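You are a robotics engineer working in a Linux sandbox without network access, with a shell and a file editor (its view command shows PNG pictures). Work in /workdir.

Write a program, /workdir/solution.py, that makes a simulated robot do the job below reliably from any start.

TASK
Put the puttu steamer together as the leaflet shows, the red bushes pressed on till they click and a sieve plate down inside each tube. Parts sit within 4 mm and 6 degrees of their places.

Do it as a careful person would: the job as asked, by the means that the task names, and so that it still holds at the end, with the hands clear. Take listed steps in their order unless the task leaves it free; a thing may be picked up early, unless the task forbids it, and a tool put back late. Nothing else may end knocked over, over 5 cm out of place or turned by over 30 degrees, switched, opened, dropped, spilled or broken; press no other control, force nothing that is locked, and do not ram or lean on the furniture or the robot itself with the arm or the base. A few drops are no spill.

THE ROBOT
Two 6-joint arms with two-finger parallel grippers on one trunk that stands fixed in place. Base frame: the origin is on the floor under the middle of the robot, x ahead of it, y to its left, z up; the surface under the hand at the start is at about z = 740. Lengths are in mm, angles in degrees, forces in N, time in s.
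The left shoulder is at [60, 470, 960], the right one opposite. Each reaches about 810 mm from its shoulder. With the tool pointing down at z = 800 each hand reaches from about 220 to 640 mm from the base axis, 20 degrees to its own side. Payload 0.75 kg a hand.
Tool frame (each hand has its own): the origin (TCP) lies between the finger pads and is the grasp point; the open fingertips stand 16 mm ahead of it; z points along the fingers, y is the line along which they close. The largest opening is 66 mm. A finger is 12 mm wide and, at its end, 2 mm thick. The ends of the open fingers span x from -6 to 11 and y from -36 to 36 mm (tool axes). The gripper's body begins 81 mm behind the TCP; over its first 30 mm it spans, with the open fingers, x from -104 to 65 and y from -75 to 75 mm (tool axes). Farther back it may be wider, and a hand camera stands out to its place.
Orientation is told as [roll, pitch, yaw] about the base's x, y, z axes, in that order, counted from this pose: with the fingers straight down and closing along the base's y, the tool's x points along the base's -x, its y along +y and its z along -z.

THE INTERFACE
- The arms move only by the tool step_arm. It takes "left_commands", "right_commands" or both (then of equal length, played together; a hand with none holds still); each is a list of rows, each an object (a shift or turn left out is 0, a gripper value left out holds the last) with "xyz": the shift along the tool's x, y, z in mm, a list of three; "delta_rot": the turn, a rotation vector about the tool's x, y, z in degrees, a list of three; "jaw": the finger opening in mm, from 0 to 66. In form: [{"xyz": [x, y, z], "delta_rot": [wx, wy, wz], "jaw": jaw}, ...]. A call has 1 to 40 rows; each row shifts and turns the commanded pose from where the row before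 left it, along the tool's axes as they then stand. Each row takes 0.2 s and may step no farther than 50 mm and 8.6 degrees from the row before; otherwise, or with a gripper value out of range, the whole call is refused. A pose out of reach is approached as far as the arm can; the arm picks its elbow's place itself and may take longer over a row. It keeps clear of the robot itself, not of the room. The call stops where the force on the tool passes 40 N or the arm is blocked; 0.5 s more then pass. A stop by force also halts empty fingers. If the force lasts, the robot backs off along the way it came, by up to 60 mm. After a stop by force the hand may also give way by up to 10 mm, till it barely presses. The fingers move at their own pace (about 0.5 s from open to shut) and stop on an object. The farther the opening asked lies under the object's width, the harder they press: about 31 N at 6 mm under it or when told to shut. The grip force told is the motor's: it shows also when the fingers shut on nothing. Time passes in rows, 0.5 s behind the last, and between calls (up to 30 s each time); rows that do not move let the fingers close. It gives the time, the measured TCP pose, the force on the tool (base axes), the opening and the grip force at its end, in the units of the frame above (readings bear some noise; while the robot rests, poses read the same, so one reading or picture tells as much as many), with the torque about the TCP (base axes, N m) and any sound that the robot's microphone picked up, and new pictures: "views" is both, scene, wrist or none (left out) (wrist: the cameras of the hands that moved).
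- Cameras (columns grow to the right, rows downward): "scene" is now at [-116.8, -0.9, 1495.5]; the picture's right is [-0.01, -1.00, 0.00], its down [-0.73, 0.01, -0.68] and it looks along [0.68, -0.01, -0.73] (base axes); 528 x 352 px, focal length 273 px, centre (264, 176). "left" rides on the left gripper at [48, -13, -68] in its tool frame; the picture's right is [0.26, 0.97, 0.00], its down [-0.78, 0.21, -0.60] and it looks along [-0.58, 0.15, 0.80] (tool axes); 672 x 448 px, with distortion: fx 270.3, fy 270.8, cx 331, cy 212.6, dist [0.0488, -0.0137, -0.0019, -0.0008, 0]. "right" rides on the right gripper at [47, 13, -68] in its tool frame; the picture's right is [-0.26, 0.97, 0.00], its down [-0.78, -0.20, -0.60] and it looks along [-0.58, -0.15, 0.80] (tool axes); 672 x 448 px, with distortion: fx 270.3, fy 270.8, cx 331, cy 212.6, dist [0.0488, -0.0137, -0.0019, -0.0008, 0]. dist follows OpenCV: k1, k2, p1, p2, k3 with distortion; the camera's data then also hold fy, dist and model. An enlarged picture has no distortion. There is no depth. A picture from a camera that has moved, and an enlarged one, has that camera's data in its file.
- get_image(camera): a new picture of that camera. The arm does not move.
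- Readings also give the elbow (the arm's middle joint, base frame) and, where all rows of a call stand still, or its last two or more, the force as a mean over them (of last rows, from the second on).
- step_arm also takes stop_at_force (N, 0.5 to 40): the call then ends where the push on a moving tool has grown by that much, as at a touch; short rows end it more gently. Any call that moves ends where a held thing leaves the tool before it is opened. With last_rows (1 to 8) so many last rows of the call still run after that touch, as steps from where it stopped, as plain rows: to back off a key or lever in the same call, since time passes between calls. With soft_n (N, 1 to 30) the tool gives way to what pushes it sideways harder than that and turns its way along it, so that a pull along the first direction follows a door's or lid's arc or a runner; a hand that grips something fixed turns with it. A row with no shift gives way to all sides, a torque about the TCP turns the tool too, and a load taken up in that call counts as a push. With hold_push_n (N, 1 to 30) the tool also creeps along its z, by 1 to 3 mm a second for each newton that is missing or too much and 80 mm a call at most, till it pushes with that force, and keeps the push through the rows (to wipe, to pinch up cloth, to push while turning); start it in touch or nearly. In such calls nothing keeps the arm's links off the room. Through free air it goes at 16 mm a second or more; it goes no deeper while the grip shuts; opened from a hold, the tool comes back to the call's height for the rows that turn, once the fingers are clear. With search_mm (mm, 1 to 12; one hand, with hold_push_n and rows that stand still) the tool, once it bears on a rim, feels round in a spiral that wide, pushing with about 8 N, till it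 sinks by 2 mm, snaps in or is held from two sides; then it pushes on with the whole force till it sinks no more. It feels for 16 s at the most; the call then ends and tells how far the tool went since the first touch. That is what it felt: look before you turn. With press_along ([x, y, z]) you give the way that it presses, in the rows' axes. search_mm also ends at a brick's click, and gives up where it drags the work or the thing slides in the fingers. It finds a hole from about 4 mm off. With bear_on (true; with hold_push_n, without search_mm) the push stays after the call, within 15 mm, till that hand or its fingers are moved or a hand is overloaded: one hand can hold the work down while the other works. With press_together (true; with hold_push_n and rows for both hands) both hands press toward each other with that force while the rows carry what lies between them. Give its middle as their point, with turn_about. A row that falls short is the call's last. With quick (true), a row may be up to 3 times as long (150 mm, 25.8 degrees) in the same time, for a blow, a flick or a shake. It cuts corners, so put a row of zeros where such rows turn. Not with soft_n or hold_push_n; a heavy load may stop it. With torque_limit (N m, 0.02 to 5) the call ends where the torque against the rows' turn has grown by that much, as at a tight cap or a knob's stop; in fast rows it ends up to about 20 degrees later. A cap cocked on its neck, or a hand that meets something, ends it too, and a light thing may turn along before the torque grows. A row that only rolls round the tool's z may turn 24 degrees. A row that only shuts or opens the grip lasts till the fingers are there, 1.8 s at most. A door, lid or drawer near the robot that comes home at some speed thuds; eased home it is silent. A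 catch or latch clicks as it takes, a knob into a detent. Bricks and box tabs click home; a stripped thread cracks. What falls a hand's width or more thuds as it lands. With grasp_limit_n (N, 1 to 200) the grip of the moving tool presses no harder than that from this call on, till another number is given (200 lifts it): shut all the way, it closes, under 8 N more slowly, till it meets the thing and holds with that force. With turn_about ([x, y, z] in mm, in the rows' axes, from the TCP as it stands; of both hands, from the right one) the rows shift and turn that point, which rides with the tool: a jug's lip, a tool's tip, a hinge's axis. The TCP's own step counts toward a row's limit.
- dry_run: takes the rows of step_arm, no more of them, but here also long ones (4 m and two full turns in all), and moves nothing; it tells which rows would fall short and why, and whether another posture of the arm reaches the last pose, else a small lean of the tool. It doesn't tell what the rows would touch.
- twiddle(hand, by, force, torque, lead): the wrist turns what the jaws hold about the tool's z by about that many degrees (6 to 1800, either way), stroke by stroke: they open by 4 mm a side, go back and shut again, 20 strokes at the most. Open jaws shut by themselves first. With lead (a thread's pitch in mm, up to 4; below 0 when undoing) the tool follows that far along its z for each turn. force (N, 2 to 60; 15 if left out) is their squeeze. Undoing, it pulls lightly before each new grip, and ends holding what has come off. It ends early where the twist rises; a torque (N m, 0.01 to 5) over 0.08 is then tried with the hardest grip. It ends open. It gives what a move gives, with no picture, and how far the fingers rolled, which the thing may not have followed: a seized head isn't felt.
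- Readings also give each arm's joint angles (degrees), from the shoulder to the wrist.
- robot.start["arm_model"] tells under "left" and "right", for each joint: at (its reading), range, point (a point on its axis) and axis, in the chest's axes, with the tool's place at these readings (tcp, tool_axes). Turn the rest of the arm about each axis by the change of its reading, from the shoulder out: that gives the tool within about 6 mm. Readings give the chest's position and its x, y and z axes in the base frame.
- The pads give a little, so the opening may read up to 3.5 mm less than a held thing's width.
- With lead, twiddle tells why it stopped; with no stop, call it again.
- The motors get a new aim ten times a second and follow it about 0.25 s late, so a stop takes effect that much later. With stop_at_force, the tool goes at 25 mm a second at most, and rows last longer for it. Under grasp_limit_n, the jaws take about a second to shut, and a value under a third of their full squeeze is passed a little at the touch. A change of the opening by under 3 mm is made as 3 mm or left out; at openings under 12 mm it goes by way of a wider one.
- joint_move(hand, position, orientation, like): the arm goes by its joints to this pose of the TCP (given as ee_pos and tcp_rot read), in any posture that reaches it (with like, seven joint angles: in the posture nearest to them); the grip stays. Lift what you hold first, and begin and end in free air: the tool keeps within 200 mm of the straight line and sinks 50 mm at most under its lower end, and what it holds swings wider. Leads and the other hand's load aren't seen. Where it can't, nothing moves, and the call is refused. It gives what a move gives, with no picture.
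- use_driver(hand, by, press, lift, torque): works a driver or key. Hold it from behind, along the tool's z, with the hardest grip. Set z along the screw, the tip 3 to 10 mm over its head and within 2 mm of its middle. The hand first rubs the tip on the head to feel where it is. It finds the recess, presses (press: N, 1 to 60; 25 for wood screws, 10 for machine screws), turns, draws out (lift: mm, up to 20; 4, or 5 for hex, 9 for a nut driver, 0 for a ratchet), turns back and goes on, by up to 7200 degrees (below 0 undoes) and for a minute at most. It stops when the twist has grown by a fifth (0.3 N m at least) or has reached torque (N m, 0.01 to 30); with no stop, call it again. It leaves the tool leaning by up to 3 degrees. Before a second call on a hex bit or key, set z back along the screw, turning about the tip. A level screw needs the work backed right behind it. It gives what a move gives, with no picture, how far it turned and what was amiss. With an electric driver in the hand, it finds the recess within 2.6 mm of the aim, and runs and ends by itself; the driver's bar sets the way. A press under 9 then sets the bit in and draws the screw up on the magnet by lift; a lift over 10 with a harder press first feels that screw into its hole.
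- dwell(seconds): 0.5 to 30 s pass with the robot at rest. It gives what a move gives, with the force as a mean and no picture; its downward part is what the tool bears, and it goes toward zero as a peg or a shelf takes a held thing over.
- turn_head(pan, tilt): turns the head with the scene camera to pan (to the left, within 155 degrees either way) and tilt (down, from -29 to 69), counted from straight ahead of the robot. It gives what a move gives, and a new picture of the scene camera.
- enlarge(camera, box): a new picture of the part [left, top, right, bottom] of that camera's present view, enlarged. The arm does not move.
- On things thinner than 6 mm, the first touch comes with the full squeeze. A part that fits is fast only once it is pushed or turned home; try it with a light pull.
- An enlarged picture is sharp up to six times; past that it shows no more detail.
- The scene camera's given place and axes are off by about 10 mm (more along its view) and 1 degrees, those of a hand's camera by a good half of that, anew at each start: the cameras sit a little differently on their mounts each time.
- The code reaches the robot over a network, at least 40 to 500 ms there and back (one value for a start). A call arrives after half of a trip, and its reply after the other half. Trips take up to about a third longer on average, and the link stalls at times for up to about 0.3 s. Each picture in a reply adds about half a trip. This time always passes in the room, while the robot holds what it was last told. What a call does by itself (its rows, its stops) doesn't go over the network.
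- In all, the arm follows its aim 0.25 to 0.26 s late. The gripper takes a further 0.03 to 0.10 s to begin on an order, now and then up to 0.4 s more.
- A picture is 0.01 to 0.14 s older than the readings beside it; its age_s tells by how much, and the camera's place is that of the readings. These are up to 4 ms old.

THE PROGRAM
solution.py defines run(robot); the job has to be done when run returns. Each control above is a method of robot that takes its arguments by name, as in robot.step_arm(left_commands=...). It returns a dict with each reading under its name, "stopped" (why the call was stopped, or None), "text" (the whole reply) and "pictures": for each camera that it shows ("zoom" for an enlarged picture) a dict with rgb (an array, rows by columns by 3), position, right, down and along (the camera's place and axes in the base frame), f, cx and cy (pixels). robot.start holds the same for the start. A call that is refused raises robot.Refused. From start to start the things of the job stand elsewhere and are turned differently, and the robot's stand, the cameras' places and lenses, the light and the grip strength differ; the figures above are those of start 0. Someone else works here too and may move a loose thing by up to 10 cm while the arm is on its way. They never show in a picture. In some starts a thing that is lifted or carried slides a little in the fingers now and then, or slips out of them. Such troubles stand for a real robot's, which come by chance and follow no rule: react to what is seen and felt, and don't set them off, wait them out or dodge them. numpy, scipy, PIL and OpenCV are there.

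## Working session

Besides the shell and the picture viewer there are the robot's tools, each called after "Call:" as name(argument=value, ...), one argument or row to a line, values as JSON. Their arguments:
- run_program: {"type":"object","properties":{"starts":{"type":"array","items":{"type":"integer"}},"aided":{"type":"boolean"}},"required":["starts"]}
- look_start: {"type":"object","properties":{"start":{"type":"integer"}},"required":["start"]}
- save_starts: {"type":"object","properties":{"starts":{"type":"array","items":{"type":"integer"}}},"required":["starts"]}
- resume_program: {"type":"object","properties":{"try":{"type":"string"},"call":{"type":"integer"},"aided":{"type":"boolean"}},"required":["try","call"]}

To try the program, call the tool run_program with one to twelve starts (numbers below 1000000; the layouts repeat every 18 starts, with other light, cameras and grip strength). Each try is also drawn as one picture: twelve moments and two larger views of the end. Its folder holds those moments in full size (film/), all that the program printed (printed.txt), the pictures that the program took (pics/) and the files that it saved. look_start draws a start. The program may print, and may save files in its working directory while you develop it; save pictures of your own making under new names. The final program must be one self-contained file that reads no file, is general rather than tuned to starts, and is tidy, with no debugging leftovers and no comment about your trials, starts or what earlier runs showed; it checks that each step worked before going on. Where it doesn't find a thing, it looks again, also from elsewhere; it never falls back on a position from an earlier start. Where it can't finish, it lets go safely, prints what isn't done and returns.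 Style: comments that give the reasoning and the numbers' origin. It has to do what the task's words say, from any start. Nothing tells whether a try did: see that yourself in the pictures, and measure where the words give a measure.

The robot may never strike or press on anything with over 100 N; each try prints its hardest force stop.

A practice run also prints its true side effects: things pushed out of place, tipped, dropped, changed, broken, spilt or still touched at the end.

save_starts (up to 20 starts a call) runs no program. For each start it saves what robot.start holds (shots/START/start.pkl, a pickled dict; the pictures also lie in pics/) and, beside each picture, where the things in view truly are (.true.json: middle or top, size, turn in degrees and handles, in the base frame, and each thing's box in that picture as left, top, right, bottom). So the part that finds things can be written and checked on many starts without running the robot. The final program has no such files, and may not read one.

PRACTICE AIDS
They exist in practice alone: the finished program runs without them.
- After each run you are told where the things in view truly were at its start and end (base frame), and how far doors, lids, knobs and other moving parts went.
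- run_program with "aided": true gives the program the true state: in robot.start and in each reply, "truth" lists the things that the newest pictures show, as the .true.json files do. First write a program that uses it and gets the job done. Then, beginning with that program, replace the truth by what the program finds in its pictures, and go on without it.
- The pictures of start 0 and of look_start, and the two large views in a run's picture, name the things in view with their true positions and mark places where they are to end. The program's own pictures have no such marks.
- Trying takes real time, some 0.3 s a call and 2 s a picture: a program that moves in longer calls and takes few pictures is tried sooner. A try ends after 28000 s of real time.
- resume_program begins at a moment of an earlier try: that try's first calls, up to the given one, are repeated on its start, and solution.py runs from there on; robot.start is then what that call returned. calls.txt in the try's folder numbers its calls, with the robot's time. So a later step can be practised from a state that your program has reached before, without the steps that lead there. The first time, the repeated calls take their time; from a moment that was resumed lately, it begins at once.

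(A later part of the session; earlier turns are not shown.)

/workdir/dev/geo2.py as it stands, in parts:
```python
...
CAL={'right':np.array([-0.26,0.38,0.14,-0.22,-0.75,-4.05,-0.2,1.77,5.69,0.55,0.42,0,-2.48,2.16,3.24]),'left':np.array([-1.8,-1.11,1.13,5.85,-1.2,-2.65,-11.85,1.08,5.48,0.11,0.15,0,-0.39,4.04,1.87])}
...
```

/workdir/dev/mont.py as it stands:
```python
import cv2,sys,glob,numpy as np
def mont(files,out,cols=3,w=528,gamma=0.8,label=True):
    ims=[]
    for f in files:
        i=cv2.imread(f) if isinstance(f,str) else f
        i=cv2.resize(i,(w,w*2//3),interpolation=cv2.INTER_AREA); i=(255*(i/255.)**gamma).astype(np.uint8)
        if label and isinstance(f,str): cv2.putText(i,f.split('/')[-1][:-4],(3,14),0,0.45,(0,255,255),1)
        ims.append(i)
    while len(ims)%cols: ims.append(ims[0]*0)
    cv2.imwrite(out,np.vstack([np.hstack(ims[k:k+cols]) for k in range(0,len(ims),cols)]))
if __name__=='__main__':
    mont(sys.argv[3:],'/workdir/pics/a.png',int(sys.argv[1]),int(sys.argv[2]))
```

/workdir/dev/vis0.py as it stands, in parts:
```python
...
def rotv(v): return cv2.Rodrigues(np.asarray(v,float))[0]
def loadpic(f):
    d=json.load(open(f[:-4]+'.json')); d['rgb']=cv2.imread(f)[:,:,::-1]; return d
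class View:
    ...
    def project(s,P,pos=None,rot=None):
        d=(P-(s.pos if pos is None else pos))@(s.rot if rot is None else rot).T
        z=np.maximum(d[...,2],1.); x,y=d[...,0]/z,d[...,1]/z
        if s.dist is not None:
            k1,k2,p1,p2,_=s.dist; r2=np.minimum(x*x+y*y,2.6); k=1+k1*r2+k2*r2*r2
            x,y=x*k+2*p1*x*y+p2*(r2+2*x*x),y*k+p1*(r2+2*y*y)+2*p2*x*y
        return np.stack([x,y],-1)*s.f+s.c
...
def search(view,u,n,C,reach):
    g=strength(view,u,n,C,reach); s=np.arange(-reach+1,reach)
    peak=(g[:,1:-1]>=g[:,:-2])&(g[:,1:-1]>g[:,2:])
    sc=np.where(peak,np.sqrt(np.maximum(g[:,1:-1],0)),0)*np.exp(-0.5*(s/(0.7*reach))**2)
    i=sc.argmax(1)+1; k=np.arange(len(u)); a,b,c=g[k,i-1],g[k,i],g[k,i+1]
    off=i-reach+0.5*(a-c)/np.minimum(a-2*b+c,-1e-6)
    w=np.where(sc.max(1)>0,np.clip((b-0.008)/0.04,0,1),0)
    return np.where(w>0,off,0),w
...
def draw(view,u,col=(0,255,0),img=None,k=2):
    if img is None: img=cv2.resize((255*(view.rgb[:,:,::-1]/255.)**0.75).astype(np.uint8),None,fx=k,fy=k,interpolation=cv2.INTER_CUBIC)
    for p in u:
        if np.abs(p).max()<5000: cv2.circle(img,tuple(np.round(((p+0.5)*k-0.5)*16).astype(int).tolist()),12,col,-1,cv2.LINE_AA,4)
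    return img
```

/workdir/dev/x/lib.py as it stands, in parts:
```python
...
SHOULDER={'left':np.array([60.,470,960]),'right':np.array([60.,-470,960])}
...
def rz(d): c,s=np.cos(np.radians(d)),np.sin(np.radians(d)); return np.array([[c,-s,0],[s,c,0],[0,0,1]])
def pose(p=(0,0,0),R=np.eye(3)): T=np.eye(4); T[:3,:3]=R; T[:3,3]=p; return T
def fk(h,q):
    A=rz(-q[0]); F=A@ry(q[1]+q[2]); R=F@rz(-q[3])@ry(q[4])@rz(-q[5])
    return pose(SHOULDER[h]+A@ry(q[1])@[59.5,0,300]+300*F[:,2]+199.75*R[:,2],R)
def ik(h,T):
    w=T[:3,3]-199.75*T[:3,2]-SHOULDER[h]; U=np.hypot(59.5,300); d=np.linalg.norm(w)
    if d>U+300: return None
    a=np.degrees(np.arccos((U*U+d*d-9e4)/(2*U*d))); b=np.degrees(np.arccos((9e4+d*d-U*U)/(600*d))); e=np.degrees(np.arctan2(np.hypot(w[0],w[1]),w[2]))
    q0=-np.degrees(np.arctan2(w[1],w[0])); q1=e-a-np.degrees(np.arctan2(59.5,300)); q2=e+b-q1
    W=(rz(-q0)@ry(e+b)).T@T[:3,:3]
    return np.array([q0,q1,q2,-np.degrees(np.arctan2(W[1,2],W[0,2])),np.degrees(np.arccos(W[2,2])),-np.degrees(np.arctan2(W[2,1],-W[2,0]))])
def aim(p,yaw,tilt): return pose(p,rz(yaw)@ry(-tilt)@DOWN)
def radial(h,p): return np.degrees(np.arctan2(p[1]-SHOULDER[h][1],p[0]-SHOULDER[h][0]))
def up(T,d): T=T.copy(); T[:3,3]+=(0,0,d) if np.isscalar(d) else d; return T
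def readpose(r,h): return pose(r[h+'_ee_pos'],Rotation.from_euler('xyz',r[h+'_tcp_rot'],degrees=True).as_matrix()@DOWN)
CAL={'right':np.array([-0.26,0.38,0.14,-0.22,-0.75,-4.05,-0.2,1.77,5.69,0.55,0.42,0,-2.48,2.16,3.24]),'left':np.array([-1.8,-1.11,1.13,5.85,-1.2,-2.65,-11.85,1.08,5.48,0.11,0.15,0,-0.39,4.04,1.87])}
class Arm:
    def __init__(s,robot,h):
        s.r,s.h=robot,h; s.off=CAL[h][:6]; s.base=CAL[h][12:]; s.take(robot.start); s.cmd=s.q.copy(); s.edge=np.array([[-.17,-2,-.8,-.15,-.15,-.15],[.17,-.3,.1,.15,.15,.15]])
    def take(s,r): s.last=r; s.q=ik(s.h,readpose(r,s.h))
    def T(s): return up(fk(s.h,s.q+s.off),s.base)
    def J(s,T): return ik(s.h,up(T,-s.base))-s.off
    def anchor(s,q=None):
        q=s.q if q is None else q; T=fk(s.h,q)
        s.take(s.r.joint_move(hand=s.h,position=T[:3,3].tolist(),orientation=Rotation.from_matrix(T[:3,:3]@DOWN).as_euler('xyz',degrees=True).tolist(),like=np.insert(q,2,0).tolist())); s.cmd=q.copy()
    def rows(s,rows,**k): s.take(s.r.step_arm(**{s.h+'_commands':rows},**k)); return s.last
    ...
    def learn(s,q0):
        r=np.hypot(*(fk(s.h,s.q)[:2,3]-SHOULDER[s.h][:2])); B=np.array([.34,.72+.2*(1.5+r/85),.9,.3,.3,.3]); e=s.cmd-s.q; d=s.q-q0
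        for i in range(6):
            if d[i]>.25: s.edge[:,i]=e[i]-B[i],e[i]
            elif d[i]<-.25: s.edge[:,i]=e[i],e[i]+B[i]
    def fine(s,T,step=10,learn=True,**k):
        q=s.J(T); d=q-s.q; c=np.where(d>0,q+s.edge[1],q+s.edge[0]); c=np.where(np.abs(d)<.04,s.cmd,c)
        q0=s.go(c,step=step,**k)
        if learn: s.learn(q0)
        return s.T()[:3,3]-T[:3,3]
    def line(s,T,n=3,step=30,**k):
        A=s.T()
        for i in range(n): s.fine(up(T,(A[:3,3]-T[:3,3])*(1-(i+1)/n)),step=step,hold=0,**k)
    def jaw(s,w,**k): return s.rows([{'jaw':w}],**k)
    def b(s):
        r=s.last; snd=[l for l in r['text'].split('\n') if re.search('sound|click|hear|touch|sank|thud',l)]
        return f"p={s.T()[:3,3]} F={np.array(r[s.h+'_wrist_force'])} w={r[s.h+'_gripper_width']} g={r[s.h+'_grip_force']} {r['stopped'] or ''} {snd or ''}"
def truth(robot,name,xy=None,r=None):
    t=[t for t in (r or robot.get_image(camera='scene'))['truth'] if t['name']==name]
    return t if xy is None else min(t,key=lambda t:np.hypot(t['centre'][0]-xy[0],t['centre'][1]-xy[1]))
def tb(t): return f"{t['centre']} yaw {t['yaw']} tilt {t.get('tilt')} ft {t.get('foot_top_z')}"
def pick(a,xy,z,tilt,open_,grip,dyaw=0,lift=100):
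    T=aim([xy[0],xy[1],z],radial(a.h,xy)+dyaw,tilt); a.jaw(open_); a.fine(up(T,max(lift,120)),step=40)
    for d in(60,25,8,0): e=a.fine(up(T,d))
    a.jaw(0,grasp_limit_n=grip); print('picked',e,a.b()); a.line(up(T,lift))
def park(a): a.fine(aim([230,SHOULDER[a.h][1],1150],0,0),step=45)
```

```bash
cd /workdir && head -16 runs/009_start0/printed.txt; sed -n 25,45p runs/009_start0/calls.txt | cut -c1-200
```

```text
[437.0, 246.0, 762.0] yaw -6.0 tilt 0 ft [740.0, 784.0] [428.0, -15.0, 780.0] yaw -97.0 tilt 0 ft [740.0, 820.0]
picked [ 0.7 -0.6  2. ] p=[438.  245.5 775.1] F=[0.1 0.6 7.8] w=18.6 g=29.1  
held [427.0, -14.0, 885.0] yaw -28.0 tilt 1 ft [862.0, 909.0] p=[427.9 -15.4 897.7] F=[-4.9  7.1 -3.1] w=18.6 g=29.5  
40 [-0.3  0.3  0.2] p=[427.7 -14.7 883.2] F=[ 1.8 -0.7  0.3] w=18.6 g=29.2  
25 [0.4 0.7 0.2] p=[428.4 -14.3 868.2] F=[ 0.6 -1.7  0.2] w=18.6 g=29.4  
15 [-0.4 -0.4 -1.6] p=[427.6 -15.4 856.4] F=[-0.4 -0.3 -0.7] w=18.6 g=29.8  
10 [-0.   0.3  0.5] p=[428.  -14.7 853.5] F=[-0.1 -0.9 -0.3] w=18.6 g=29.2  
6 [-0.5  1.1  1.3] p=[427.5 -13.9 850.3] F=[ 0.9 -1.5  0.4] w=18.6 g=29.9  
3 [0.2 0.3 2.3] p=[428.2 -14.7 848.3] F=[-4.1  6.6 -0.6] w=18.6 g=29.3  
0 [ 1.  -0.3  4.5] p=[429.  -15.3 847.5] F=[-3.5  5.1 -0.5] w=18.6 g=29.1  
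-3 [ 1.6 -1.3  6.5] p=[429.6 -16.3 846.5] F=[-4.7  6.9  1.2] w=18.6 g=29.6  
-6 [ 2.6 -2.3  9.6] p=[430.6 -17.3 846.6] F=[0.  1.4 8.8] w=18.6 g=30.3  
-9 [ 2.7 -2.3 12.6] p=[430.7 -17.3 846.6] F=[-0.6  1.9 13.5] w=18.6 g=28.9  
lid [428.0, -15.0, 834.0] yaw -28.0 tilt 0 ft [812.0, 856.0] pot [428.0, -16.0, 780.0] yaw -97.0 tilt 0 ft [740.0, 820.0]
picked [ 0.5  1.2 30.3] p=[265.6  53.1 787.6] F=[ 0.8 -2.3  1.2] w=0.0 g=24.5  
[array([450. ,  26.4,   0. ]), array([381.1, -16.6,   0. ]), array([452.9, -54.8,   0. ])]
25 49.8 s step_arm
26 51.0 s step_arm
27 52.0 s step_arm
28 53.0 s step_arm
29 54.4 s step_arm
30 55.4 s step_arm
31 56.4 s step_arm
32 56.5 s get_image
33 56.6 s get_image
34 56.8 s get_image
35 56.9 s get_image
36 58.0 s step_arm
37 61.2 s step_arm
38 65.6 s step_arm
39 67.2 s step_arm
40 68.0 s step_arm
41 68.8 s step_arm
42 73.2 s step_arm
43 74.8 s step_arm
44 75.6 s step_arm
45 76.8 s step_arm
```

View /workdir/runs/009_start0/film.png

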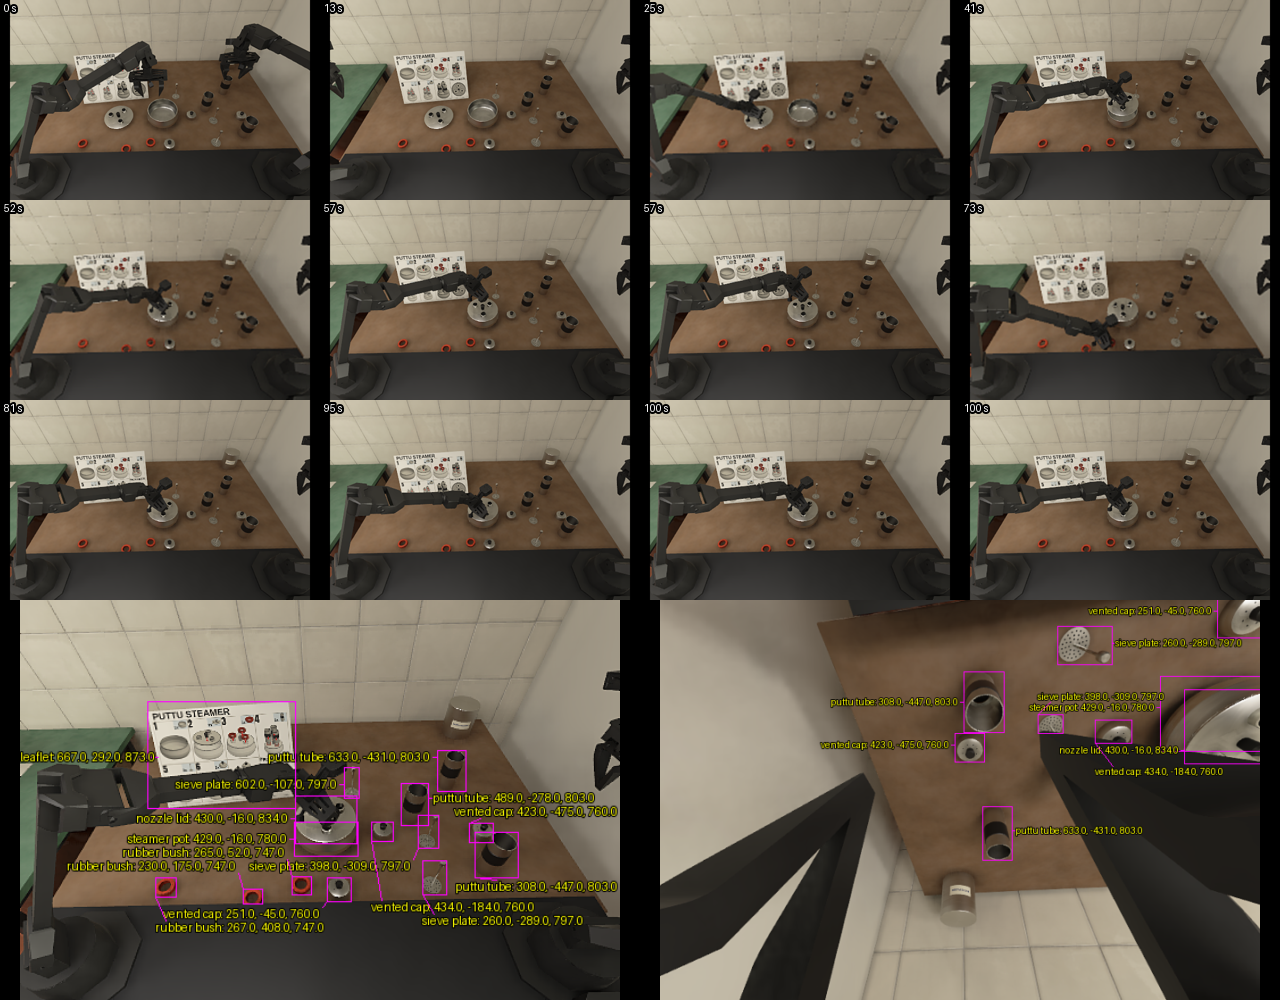

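```bash
cd /workdir && python3 dev/mont.py 2 672 runs/007_start0/pics/251_left.png runs/007_start0/pics/253_left.png runs/007_start0/pics/251_scene.png runs/007_start0/pics/253_scene.png; cat runs/007_start0/pics/253_left.json
```

```text
{"position": [346.1, 241.3, 937.6], "right": [0.7033, -0.709, -0.0523], "down": [-0.4654, -0.5147, 0.7201], "along": [-0.5375, -0.482, -0.6919], "f": 270.3, "cx": 331.0, "cy": 212.6, "fy": 270.8, "dist": [0.0488, -0.0137, -0.0019, -0.0008, 0], "model": "radial", "age_s": 0.043}
```

View /workdir/pics/a.png

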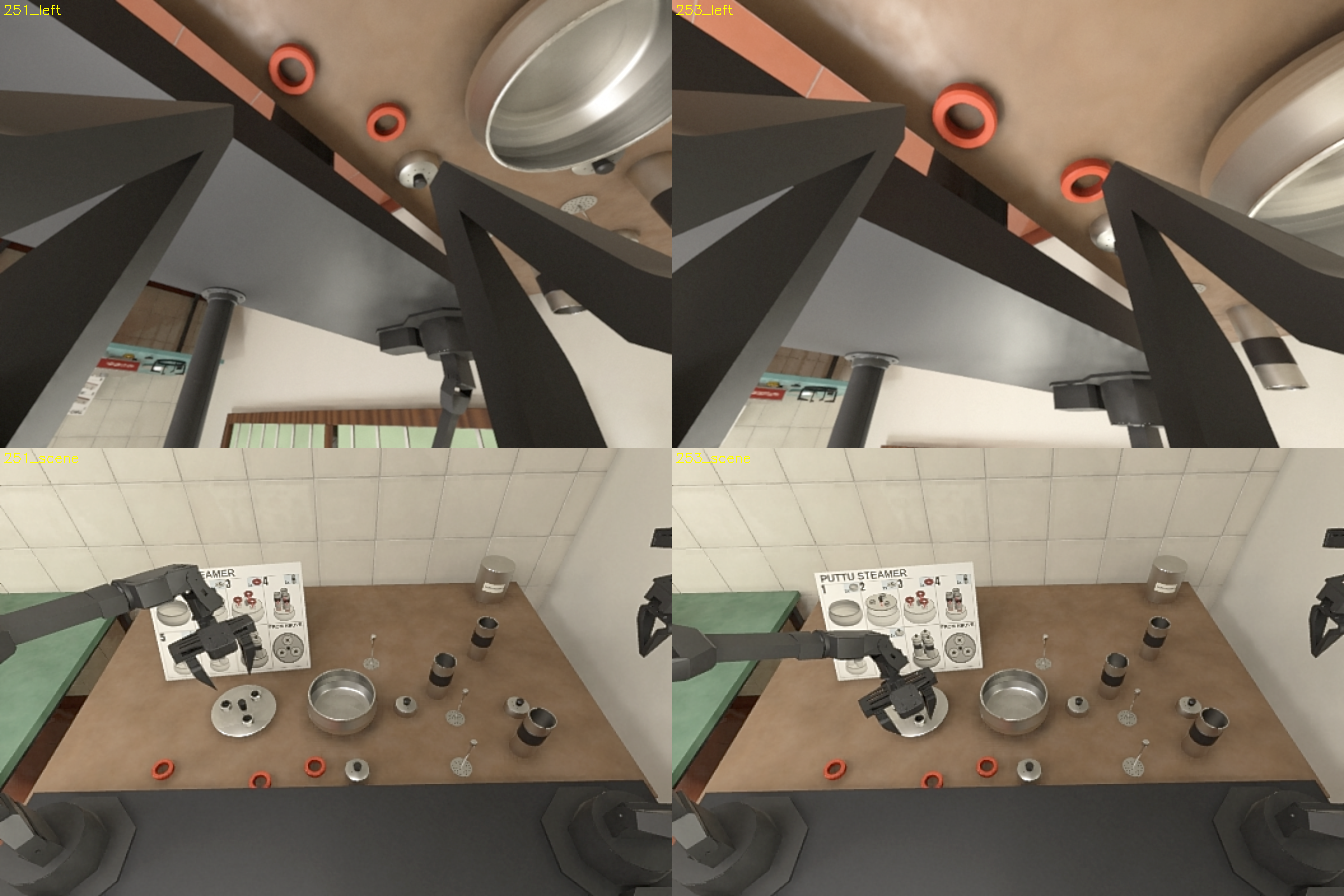

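```bash
cd /workdir/dev && cat > deck.py <<'E'
from geo2 import *
L=pickle.load(open('/workdir/runs/007_start0/log.pkl','rb')) if 0 else None
def ray(v,u):
    from scipy.optimize import fsolve
    f=lambda x:v.project(v.pos+100*(np.array([x[0],x[1],1])@v.rot))-u
    x=fsolve(f,[0,0]); return np.array([x[0],x[1],1])@v.rot
import sys; sys.path.insert(0,'x'); import lib
def view(n):
    v=View(loadpic(f'/workdir/runs/007_start0/pics/{n}_left.png'))
    st=pickle.load(open('/workdir/shots/0/start.pkl','rb')); v0=View(st['pictures']['left']); T0=lib.readpose(st,'left')
    M=np.linalg.inv(T0)@lib.pose(v0.pos,v0.rot.T); T=lib.pose(v.pos,v.rot.T)@np.linalg.inv(M); q=lib.ik('left',T); x=CAL['left']
    Tt=lib.up(lib.fk('left',q+x[:6]),x[12:]); M2=M.copy(); M2[:3,3]+=x[6:9]; M2[:3,:3]=rotv(np.radians(x[9:12]))@M[:3,:3]; C=Tt@M2; v.pos,v.rot=C[:3,3],C[:3,:3].T; return v
a,b=view(251),view(253)
s=View(loadpic('/workdir/runs/007_start0/pics/251_scene.png')); s.pos=s.pos+[-9.06,-4.51,-4.82]; s.rot=s.rot@rotv(np.radians([1.05,.17,-.19])).T
for name,obs in(('top',[(a,(240,139)),(a,(440,290)),(b,(192,216)),(b,(466,354)),(s,(267,266.5)),(s,(100,269))]),('bottom',[(a,(100,40)),(a,(440,268)),(b,(240,170)),(b,(455,307))]),('table',[(a,(200,20)),(a,(420,222)),(b,(170,40)),(b,(430,255))])):
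    A=[];B=[]
    for v,u in obs:
        d=ray(v,np.array(u,float)); n=np.array([d[2],-d[0]]); n/=np.linalg.norm(n); A.append(n); B.append(n@v.pos[[0,2]])
    x=np.linalg.lstsq(A,B,rcond=None)[0]; print(name,x,np.array(A)@x-B)
E
python3 deck.py
```

```text
top [173.4 838.5] [  8.  -16.1   6.8   1.2  -0.7   1.7]
bottom [-52.5 530.6] [-9.5  6.3 -3.3  6.6]
table [131.1 626.7] [  6.8 -12.3   3.2   2.3]
```

```bash
cd /workdir/dev && cat >> deck.py <<'E'
out=[]
for v in(a,b):
    img=None; y=np.arange(-600,600,8.)
    for (x,z),c in(((175,833),(0,255,0)),((175,793),(255,255,0)),((180,740),(0,255,255))):
        img=draw(v,v.project(np.c_[x+0*y,y,z+0*y]),c,img=img,k=1)
    out.append(img)
cv2.imwrite('/workdir/pics/a.png',np.hstack(out))
E
python3 deck.py
```

```text
top [173.4 838.5] [  8.  -16.1   6.8   1.2  -0.7   1.7]
bottom [-52.5 530.6] [-9.5  6.3 -3.3  6.6]
table [131.1 626.7] [  6.8 -12.3   3.2   2.3]
```

View /workdir/pics/a.png

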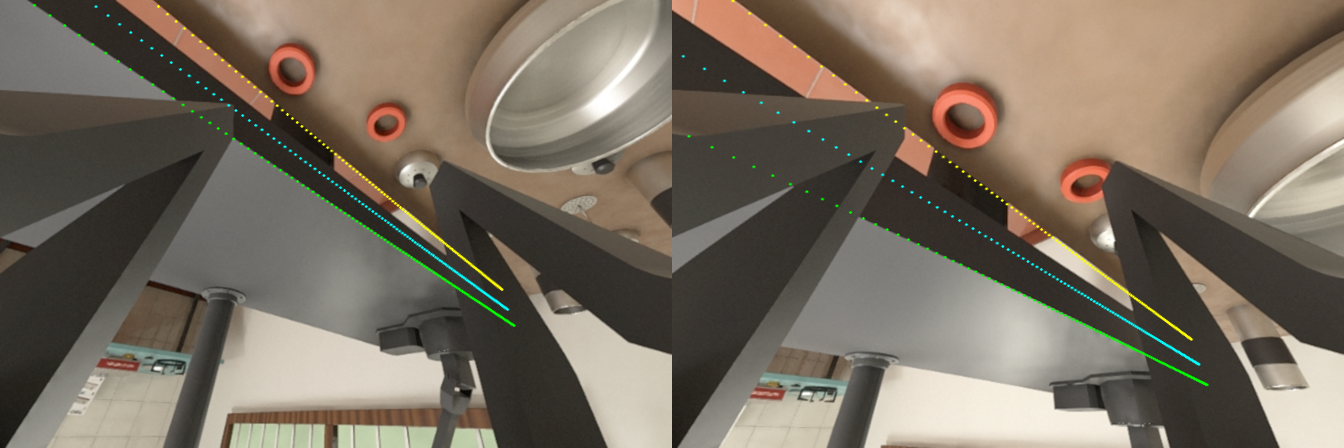

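```bash
cd /workdir && cd dev/x && cat lib.py - > /workdir/solution.py <<'E'
def run(robot):
    L=Arm(robot,'left') if 'left_ee_pos' in robot.start else None
    if L is None: robot.start=robot.dwell(seconds=0.5); L=Arm(robot,'left')
    L.anchor(); park(L)
    b=truth(robot,'rubber bush',(267,408)); lid=truth(robot,'nozzle lid')[0]
    pick(L,b['centre'],740+18,20,62,6,lift=170)
    noz=[np.r_[lid['centre'][:2],0]+46.9*rz(lid['yaw']+90+120*k)[:,0] for k in range(3)]
    N=min(noz,key=lambda n:np.linalg.norm(n[:2]-SHOULDER['left'][:2])); z=lid['foot_top_z'][0]+10.4; T=aim(N+[0,0,z+18],radial('left',N),20)
    L.fine(up(T,70)); print(N,'held',tb(truth(robot,'rubber bush',N)),L.b())
    for d in(40,25,20,16,12,8,4,0,-4,-8,-12): e=L.fine(up(T,d),learn=d>18); print(d,e,L.b())
    L.rows([{}],views='both'); print(tb(truth(robot,'rubber bush',N)))
    L.jaw(58); print(L.b()); L.line(up(T,60)); L.rows([{}],views='both');print(tb(truth(robot,'rubber bush',N)))
E
```

```text
(no output)
```

Call:
resume_program(
  try="009_start0",
  call=31,
  aided=true,
)

```text
start 0: the program ran to its end; ended at 138 s after 38 calls; force stops 0; side effects: none; picture: runs/010_start0/film.png
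truly, at the start (base frame, mm): steamer pot middle [428.0, -15.0, 780.0], turned -97.0 degrees; nozzle lid middle [437.0, 246.0, 762.0], turned -6.0 degrees; puttu tube middle [633.0, -431.0, 803.0], turned -139.0 degrees; sieve plate middle [602.0, -107.0, 797.0], turned -65.0 degrees; vented cap middle [423.0, -475.0, 760.0], turned -76.0 degrees; puttu tube middle [489.0, -278.0, 803.0], turned 39.0 degrees; sieve plate middle [398.0, -309.0, 797.0], turned 66.0 degrees; vented cap middle [434.0, -184.0, 760.0], turned -171.0 degrees; puttu tube middle [308.0, -447.0, 803.0], turned -180.0 degrees; sieve plate middle [260.0, -289.0, 797.0], turned 99.0 degrees; vented cap middle [251.0, -45.0, 760.0], turned 167.0 degrees; rubber bush middle [230.0, 175.0, 747.0], turned -178.0 degrees; rubber bush middle [265.0, 52.0, 747.0], turned 95.0 degrees; rubber bush middle [267.0, 408.0, 747.0], turned 168.0 degrees; leaflet middle [667.0, 292.0, 873.0], turned -85.0 degrees
truly, at the end (base frame, mm): steamer pot middle [378.0, -66.0, 780.0], turned -78.0 degrees; nozzle lid middle [379.0, -67.0, 834.0], turned -8.0 degrees; puttu tube middle [633.0, -431.0, 803.0], turned -139.0 degrees; sieve plate middle [602.0, -107.0, 797.0], turned -65.0 degrees; vented cap middle [423.0, -475.0, 760.0], turned -76.0 degrees; puttu tube middle [489.0, -278.0, 803.0], turned 39.0 degrees; sieve plate middle [398.0, -309.0, 797.0], turned 66.0 degrees; vented cap middle [434.0, -184.0, 760.0], turned -171.0 degrees; puttu tube middle [308.0, -447.0, 803.0], turned -180.0 degrees; sieve plate middle [260.0, -289.0, 797.0], turned 99.0 degrees; vented cap middle [251.0, -45.0, 760.0], turned 167.0 degrees; rubber bush middle [230.0, 175.0, 747.0], turned -178.0 degrees; rubber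 bush middle [265.0, 52.0, 747.0], turned 95.0 degrees; rubber bush middle [382.0, -14.0, 841.0], turned 132.0 degrees; leaflet middle [667.0, 292.0, 873.0], turned -85.0 degrees
picked [-3.3 -3.4 11.6] p=[262.8 404.9 768.8] F=[ 3.  -0.1  3.9] w=45.6 g=3.9  
[381.1 -16.6   0. ] held [443.0, 34.0, 841.0] yaw 136.0 tilt 28 ft [820.0, 862.0] p=[446.2  30.3 850.3] F=[-2.8  8.3  4.5] w=46.2 g=9.0  
40 [-11.7  -0.2 -24.9] p=[369.5 -16.8 855.5] F=[ 6.7 -6.5 -1.7] w=46.2 g=3.3  
25 [-4.3 -2.2  4.5] p=[376.8 -18.9 869.9] F=[ 4.8 -7.6 -1.1] w=45.9 g=5.3  
20 [-0.7 -2.4  2. ] p=[380.4 -19.  862.4] F=[-1.3  2.5  1.3] w=45.9 g=5.9  
16 [-1.9  2.9 -2.7] p=[379.3 -13.7 853.7] F=[-0.5  2.1  1.1] w=45.9 g=5.4  
12 [-0.5  2.  -0.8] p=[380.7 -14.7 851.6] F=[-2.   3.1  1.5] w=45.9 g=5.3  
8 [-0.8  0.3  1.1] p=[380.3 -16.4 849.5] F=[-4.7  5.9  1.2] w=45.9 g=5.3  
4 [-0.9 -0.1  3.8] p=[380.2 -16.7 848.2] F=[-4.7  4.1  4.1] w=45.9 g=5.5  
0 [0.1 0.1 5.3] p=[381.2 -16.6 845.7] F=[ 0.6 -5.2 10.7] w=45.6 g=4.9  
-4 [ 0.9 -0.7 10. ] p=[382.1 -17.3 846.4] F=[-1.9  2.8  8.5] w=45.3 g=3.9  
-8 [ 1.4 -1.  13.9] p=[382.6 -17.6 846.3] F=[-1.  -2.9 16.4] w=45.3 g=4.3  
-12 [ 1.7 -1.2 17.3] p=[382.8 -17.8 845.7] F=[-4.5  5.2 18.5] w=45.3 g=3.7  
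[379.0, -13.0, 843.0] yaw 135.0 tilt 35 ft [822.0, 864.0]
p=[382.7 -18.4 846. ] F=[-1.3  1.1 16. ] w=58.0 g=0.1  
[382.0, -14.0, 841.0] yaw 132.0 tilt 28 ft [821.0, 860.0]
```

```bash
cd /workdir/dev/x && python3 - <<'E'
s=open('lib.py').read()
s=s.replace("def take(s,r): s.last=r; s.q=ik(s.h,readpose(r,s.h))","""def take(s,r):
        s.last=r; s.q=ik(s.h,readpose(r,s.h))
        for l in r['text'].split('\\n'):
            if not re.match(r"(time_s|left_|right_|chest|head pan|left joints|right joints)",l): print('   >>',l[:400])""")
s=s.replace("""        r=s.last; snd=[l for l in r['text'].split('\\n') if re.search('sound|click|hear|touch|sank|thud',l)]""","        r=s.last; snd=''")
open('lib.py','w').write(s)
E
cat lib.py - > /workdir/solution.py <<'E'
def dry(a,T):
    A=fk(a.h,a.cmd); D=np.linalg.inv(A)@fk(a.h,a.J(T))
    r=a.r.dry_run(**{a.h+'_commands':[{'xyz':D[:3,3].tolist(),'delta_rot':Rotation.from_matrix(D[:3,:3]).as_rotvec(degrees=True).tolist()}]}); return r
def run(robot):
    L=Arm(robot,'left'); L.anchor(); park(L)
    for x,y,yaw,tilt in((267,408,-17,20),(267,408,-17,0),(209,100,180,0),(209,100,-170,10),(209,100,-90,0),(230,100,-90,0),(250,100,-90,0),(230,100,0,0),(250,100,0,0)):
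        L.fine(aim([x,y,950],yaw,tilt),step=45,learn=False)
        r=dry(L,aim([x,y,758],yaw,tilt)); print(x,y,yaw,tilt,[k for k in r if k not in('text','stopped')],r['text'][:500])
    park(L)
    b=truth(robot,'rubber bush',(267,408)); lid=truth(robot,'nozzle lid')[0]
    pick(L,b['centre'],740+18,15,62,6,lift=200,dyaw=-120)
    noz=[np.r_[lid['centre'][:2],0]+46.9*rz(lid['yaw']+90+120*k)[:,0] for k in range(3)]
    N=min(noz,key=lambda n:np.linalg.norm(n[:2]-SHOULDER['left'][:2])); z=lid['foot_top_z'][0]+10.4; T=aim(N+[0,0,z+18],radial('left',N),15)
    L.fine(up(T,90)); print(N,'held',tb(truth(robot,'rubber bush',N)),L.b())
    for d in(40,25,20,16,12,8,4,0,-4,-8,-12): e=L.fine(up(T,d),learn=d>18); print(d,e,L.b())
    L.rows([{}],views='both'); print(tb(truth(robot,'rubber bush',N)))
    L.jaw(58); print(L.b()); L.line(up(T,60)); L.rows([{}],views='both');print(tb(truth(robot,'rubber bush',N)))
E
```

```text
(no output)
```

Call:
resume_program(
  try="009_start0",
  call=31,
  aided=true,
)

```text
start 0: the program ran to its end; ended at 157 s after 55 calls; force stops 0; side effects: none; picture: runs/011_start0/film.png
truly, at the start (base frame, mm): steamer pot middle [428.0, -15.0, 780.0], turned -97.0 degrees; nozzle lid middle [437.0, 246.0, 762.0], turned -6.0 degrees; puttu tube middle [633.0, -431.0, 803.0], turned -139.0 degrees; sieve plate middle [602.0, -107.0, 797.0], turned -65.0 degrees; vented cap middle [423.0, -475.0, 760.0], turned -76.0 degrees; puttu tube middle [489.0, -278.0, 803.0], turned 39.0 degrees; sieve plate middle [398.0, -309.0, 797.0], turned 66.0 degrees; vented cap middle [434.0, -184.0, 760.0], turned -171.0 degrees; puttu tube middle [308.0, -447.0, 803.0], turned -180.0 degrees; sieve plate middle [260.0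, -289.0, 797.0], turned 99.0 degrees; vented cap middle [251.0, -45.0, 760.0], turned 167.0 degrees; rubber bush middle [230.0, 175.0, 747.0], turned -178.0 degrees; rubber bush middle [265.0, 52.0, 747.0], turned 95.0 degrees; rubber bush middle [267.0, 408.0, 747.0], turned 168.0 degrees; leaflet middle [667.0, 292.0, 873.0], turned -85.0 degrees
truly, at the end (base frame, mm): steamer pot middle [423.0, -16.0, 780.0], turned -92.0 degrees; nozzle lid middle [423.0, -17.0, 834.0], turned -20.0 degrees; puttu tube middle [633.0, -431.0, 803.0], turned -139.0 degrees; sieve plate middle [602.0, -107.0, 797.0], turned -65.0 degrees; vented cap middle [423.0, -475.0, 760.0], turned -76.0 degrees; puttu tube middle [489.0, -278.0, 803.0], turned 39.0 degrees; sieve plate middle [398.0, -309.0, 797.0], turned 66.0 degrees; vented cap middle [434.0, -184.0, 760.0], turned -171.0 degrees; puttu tube middle [308.0, -447.0, 803.0], turned -180.0 degrees; sieve plate middle [260.0, -289.0, 797.0], turned 99.0 degrees; vented cap middle [251.0, -45.0, 760.0], turned 167.0 degrees; rubber bush middle [230.0, 175.0, 747.0], turned -178.0 degrees; rubber bush middle [265.0, 52.0, 747.0], turned 95.0 degrees; rubber bush middle [267.0, 408.0, 747.0], turned 168.0 degrees; leaflet middle [667.0, 292.0, 873.0], turned -85.0 degrees
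0 0 ['left hand would fall short', 'truth', 'pictures'] left hand would fall short: row 1 (row 1: the arm would meet the robot's body; short by 79.0 mm and 2.0 degrees; no clear posture reaches the last pose from here; it does with the tool turned by [2.0, 30.0, 1.0] degrees about the base axes)
230 100 -90 0 ['left hand would fall short', 'truth', 'pictures'] left hand would fall short: row 1 (row 1: the arm would meet the robot's body; short by 17.0 mm and 0.0 degrees; no clear posture reaches the last pose from here; it does with the tool turned by [1.0, 15.0, 1.0] degrees about the base axes)
250 100 -90 0 ['left hand would fall short', 'truth', 'pictures'] left hand would fall short: row 1 (row 1: the arm would meet the robot's body; short by 17.0 mm and 0.0 degrees; no clear posture reaches the last pose from here; it does with the tool turned by [1.0, 15.0, 1.0] degrees about the base axes)
230 100 0 0 ['left hand would fall short', 'truth', 'pictures'] left hand would fall short: row 1 (row 1: the arm would meet the robot's body; short by 21.0 mm and 0.0 degrees; no clear posture reaches the last pose from here; it does with the tool turned by [-10.0, 11.0, 0.0] degrees about the base axes)
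250 100 0 0 ['every row is in reach', 'truth', 'pictures'] every row is in reach
picked [-0.3  0.2  2.7] p=[266.7 408.3 760.7] F=[-9.5  2.2 25.5] w=61.4 g=6.1  
[381.1 -16.6   0. ] held [265.0, 52.0, 747.0] yaw 95.0 tilt 0 ft [740.0, 755.0] p=[378.5 -15.6 925.7] F=[-4.2  8.2 -0.6] w=0.0 g=0.1  
40 [-0.2  1.3 -2. ] p=[380.9 -15.3 878.4] F=[ 1.8 -1.1  2.6] w=0.0 g=0.0  
25 [ 0.8 -0.5  0.5] p=[382.  -17.1 865.9] F=[ 1.2 -1.4  2.5] w=0.0 g=0.1  
20 [0.2 0.5 0.4] p=[381.3 -16.1 860.8] F=[ 0.2 -1.3  7. ] w=0.0 g=0.1  
16 [ 1.7 -1.2  4.4] p=[382.8 -17.8 860.8] F=[-4.5  7.4  1.6] w=0.0 g=0.0  
12 [ 1.9 -1.6  8.2] p=[383.  -18.3 860.6] F=[ 2.3 -0.5 11.6] w=0.0 g=0.2  
8 [ 2.4 -2.9 12.3] p=[383.5 -19.5 860.7] F=[ 0.2  1.4 13.2] w=0.0 g=0.0  
4 [ 2.8 -3.4 16.3] p=[383.9 -20.  860.7] F=[-4.9  6.  14.9] w=0.0 g=0.0  
0 [ 2.9 -3.5 20.1] p=[384.1 -20.1 860.5] F=[-2.5  1.2 20.2] w=0.0 g=0.1  
-4 [ 3.4 -4.2 24.4] p=[384.5 -20.9 860.8] F=[-2.5  3.6 19.1] w=0.0 g=0.1  
-8 [ 4.3 -5.2 28.5] p=[385.4 -21.9 860.9] F=[-3.9  5.5 22.4] w=0.0 g=0.1  
-12 [ 4.7 -6.1 32.5] p=[385.9 -22.7 860.9] F=[-2.2  5.1 27.1] w=0.0 g=0.0  
[265.0, 52.0, 747.0] yaw 95.0 tilt 0 ft [740.0, 755.0]
p=[396.6 -17.5 861.3] F=[ 1.2 10.1 21.9] w=56.7 g=0.1  
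[265.0, 52.0, 747.0] yaw 95.0 tilt 0 ft [740.0, 755.0]
```

```bash
cd /workdir && head -20 $(ls -d runs/*/ | tail -1)printed.txt | cut -c1-600
```

```text
267 408 -17 20 ['every row is in reach', 'truth', 'pictures'] every row is in reach
267 408 -17 0 ['every row is in reach', 'truth', 'pictures'] every row is in reach
209 100 180 0 ['left hand would fall short', 'truth', 'pictures'] left hand would fall short: row 1 (row 1: the arm would meet the robot's body; short by 5.0 mm and 0.0 degrees; no clear posture reaches the last pose from here; it does with the tool turned by [-10.0, 11.0, 0.0] degrees about the base axes)
209 100 -170 10 ['every row is in reach', 'truth', 'pictures'] every row is in reach
209 100 -90 0 ['left hand would fall short', 'truth', 'pictures'] left hand would fall short: row 1 (row 1: the arm would meet the robot's body; short by 79.0 mm and 2.0 degrees; no clear posture reaches the last pose from here; it does with the tool turned by [2.0, 30.0, 1.0] degrees about the base axes)
230 100 -90 0 ['left hand would fall short', 'truth', 'pictures'] left hand would fall short: row 1 (row 1: the arm would meet the robot's body; short by 17.0 mm and 0.0 degrees; no clear posture reaches the last pose from here; it does with the tool turned by [1.0, 15.0, 1.0] degrees about the base axes)
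250 100 -90 0 ['left hand would fall short', 'truth', 'pictures'] left hand would fall short: row 1 (row 1: the arm would meet the robot's body; short by 17.0 mm and 0.0 degrees; no clear posture reaches the last pose from here; it does with the tool turned by [1.0, 15.0, 1.0] degrees about the base axes)
230 100 0 0 ['left hand would fall short', 'truth', 'pictures'] left hand would fall short: row 1 (row 1: the arm would meet the robot's body; short by 21.0 mm and 0.0 degrees; no clear posture reaches the last pose from here; it does with the tool turned by [-10.0, 11.0, 0.0] degrees about the base axes)
250 100 0 0 ['every row is in reach', 'truth', 'pictures'] every row is in reach
picked [-0.3  0.2  2.7] p=[266.7 408.3 760.7] F=[-9.5  2.2 25.5] w=61.4 g=6.1  
[381.1 -16.6   0. ] held [265.0, 52.0, 747.0] yaw 95.0 tilt 0 ft [740.0, 755.0] p=[378.5 -15.6 925.7] F=[-4.2  8.2 -0.6] w=0.0 g=0.1  
40 [-0.2  1.3 -2. ] p=[380.9 -15.3 878.4] F=[ 1.8 -1.1  2.6] w=0.0 g=0.0  
25 [ 0.8 -0.5  0.5] p=[382.  -17.1 865.9] F=[ 1.2 -1.4  2.5] w=0.0 g=0.1  
20 [0.2 0.5 0.4] p=[381.3 -16.1 860.8] F=[ 0.2 -1.3  7. ] w=0.0 g=0.1  
16 [ 1.7 -1.2  4.4] p=[382.8 -17.8 860.8] F=[-4.5  7.4  1.6] w=0.0 g=0.0  
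12 [ 1.9 -1.6  8.2] p=[383.  -18.3 860.6] F=[ 2.3 -0.5 11.6] w=0.0 g=0.2  
8 [ 2.4 -2.9 12.3] p=[383.5 -19.5 860.7] F=[ 0.2  1.4 13.2] w=0.0 g=0.0  
4 [ 2.8 -3.4 16.3] p=[383.9 -20.  860.7] F=[-4.9  6.  14.9] w=0.0 g=0.0  
0 [ 2.9 -3.5 20.1] p=[384.1 -20.1 860.5] F=[-2.5  1.2 20.2] w=0.0 g=0.1  
-4 [ 3.4 -4.2 24.4] p=[384.5 -20.9 860.8] F=[-2.5  3.6 19.1] w=0.0 g=0.1  
```

```bash
cd /workdir/dev && cat > fing2.py <<'E'
from geo2 import *
import sys; sys.path.insert(0,'x'); import lib
log,fing=pickle.load(open('/workdir/runs/008_start0/log.pkl','rb'))
def toolview(h,ps,pic,cal=True):
    v=View(pic); p,R=ps; x=CAL[h]*cal
    v.pos=R.T@(v.pos-p)+x[6:9]; v.rot=v.rot@R@rotv(np.radians(x[9:12])).T; return v
if __name__=='__main__':
    print([(f[0],f[1]) for f in fing])
    pts={'right':{0:[(227,194),(240,216),(426,147),(427,175)],2:[(262,186),(274,208),(384,157),(386,183)]},'left':{0:[(233,105),(233,138),(444,161),(430,186)],2:[(278,117),(276,148),(407,152),(394,178)]}}
    for h,o in(('left',0),('right',5)):
      for cal in (0,1):
        V={k:toolview(h,fing[o+k][2],fing[o+k][3],cal) for k in(0,2)}
        for c in(0,1):
            def res(x): return np.concatenate([V[k].project(np.array([x[0],x[3]+s*(fing[o+k][1]/2+x[1]),x[2]]))-pts[h][k][c+(s>0)*2] for k in V for s in(-1,1)])
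            r=least_squares(res,[0,0,16,0]); print(h,cal,c,r.x,np.abs(r.fun).max())
    ims=[]
    for i in(0,4,5,9):
        im=fing[i][3]['rgb'][60:290,170:515,::-1]; ims.append(cv2.resize((255*(im/255.)**0.6).astype(np.uint8),None,fx=2,fy=2,interpolation=cv2.INTER_CUBIC))
    cv2.imwrite('/workdir/pics/a.png',np.vstack([np.hstack(ims[:2]),np.hstack(ims[2:])]))
E
python3 fing2.py
```

```text
[('left', 66.0), ('left', 54.9), ('left', 40.0), ('left', 20.1), ('left', 0.0), ('right', 66.0), ('right', 54.9), ('right', 40.0), ('right', 20.1), ('right', 0.0)]
left 0 0 [18.9  0.8 14.2 -0.3] 0.8207456208133124
left 0 1 [10.1 -0.2 12.1 -0.4] 0.7252447293811031
left 1 0 [ 7.3  0.8 19.8  0.6] 0.7779730823989723
left 1 1 [-1.6 -0.2 17.7  0.5] 0.6750530843950173
right 0 0 [ 7.8  0.7 10.6 -1.6] 0.6095138660298289
right 0 1 [-0.3 -0.5  8.  -1.3] 0.6907087208136318
right 1 0 [ 8.2  0.7 16.4 -0.7] 0.5987391215713842
right 1 1 [ 0.1 -0.5 13.9 -0.3] 0.6444200328031684
```

View /workdir/pics/a.png

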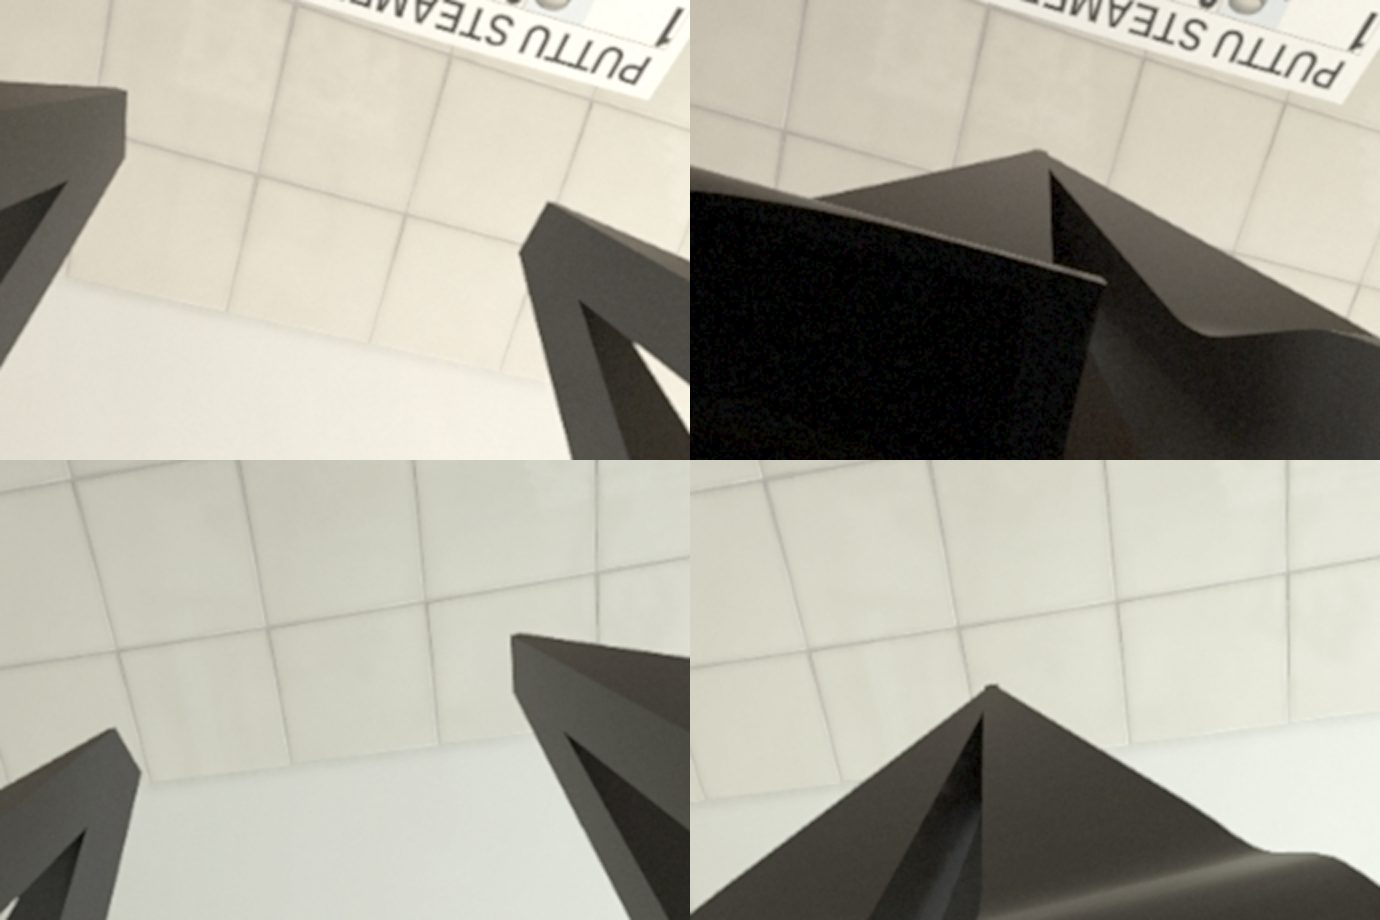

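```bash
cd /workdir && cd dev/x && python3 - <<'E'
s=open('lib.py').read()
s=s.replace("def T(s): return up(fk(s.h,s.q+s.off),s.base)","def T(s): return up(fk(s.h,s.q+s.off),s.base)@pose([0,0,TL[s.h]])")
s=s.replace("def J(s,T): return ik(s.h,up(T,-s.base))-s.off","def J(s,T): return ik(s.h,up(T@pose([0,0,-TL[s.h]]),-s.base))-s.off")
s=s.replace("class Arm:","TL={'left':3.7,'right':0.}\nclass Arm:")
s=s.replace("        if learn: s.learn(q0)","        if learn: s.learn(q0)\n        open('log.txt','a').write(f'{s.h} d={np.round(s.q-q0,2).tolist()} e={np.round(s.cmd-s.q,2).tolist()} err={s.T()[:3,3]-T[:3,3]}\\n')")
open('lib.py','w').write(s)
E
cat lib.py - > /workdir/solution.py <<'E'
def run(robot):
    L=Arm(robot,'left'); L.anchor(); park(L)
    b=truth(robot,'rubber bush',(267,408)); lid=truth(robot,'nozzle lid')[0]
    pick(L,b['centre'],740+20,15,62,6,lift=200,dyaw=-120)
    noz=[np.r_[lid['centre'][:2],0]+46.9*rz(lid['yaw']+90+120*k)[:,0] for k in range(3)]
    N=min(noz,key=lambda n:np.linalg.norm(n[:2]-SHOULDER['left'][:2])); z=lid['foot_top_z'][0]+10.4; T=aim(N+[0,0,z+20],radial('left',N),15)
    L.fine(up(T,90)); print(N,'held',tb(truth(robot,'rubber bush',N)),L.b())
    for d in(40,25,20,16,12,8,4,0,-4,-8,-12): e=L.fine(up(T,d),learn=d>18); print(d,e,L.b())
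    L.rows([{}],views='both'); print(tb(truth(robot,'rubber bush',N)))
    L.jaw(58); print(L.b()); L.line(up(T,60)); L.rows([{}],views='both');print(tb(truth(robot,'rubber bush',N)))
E
```

```text
(no output)
```

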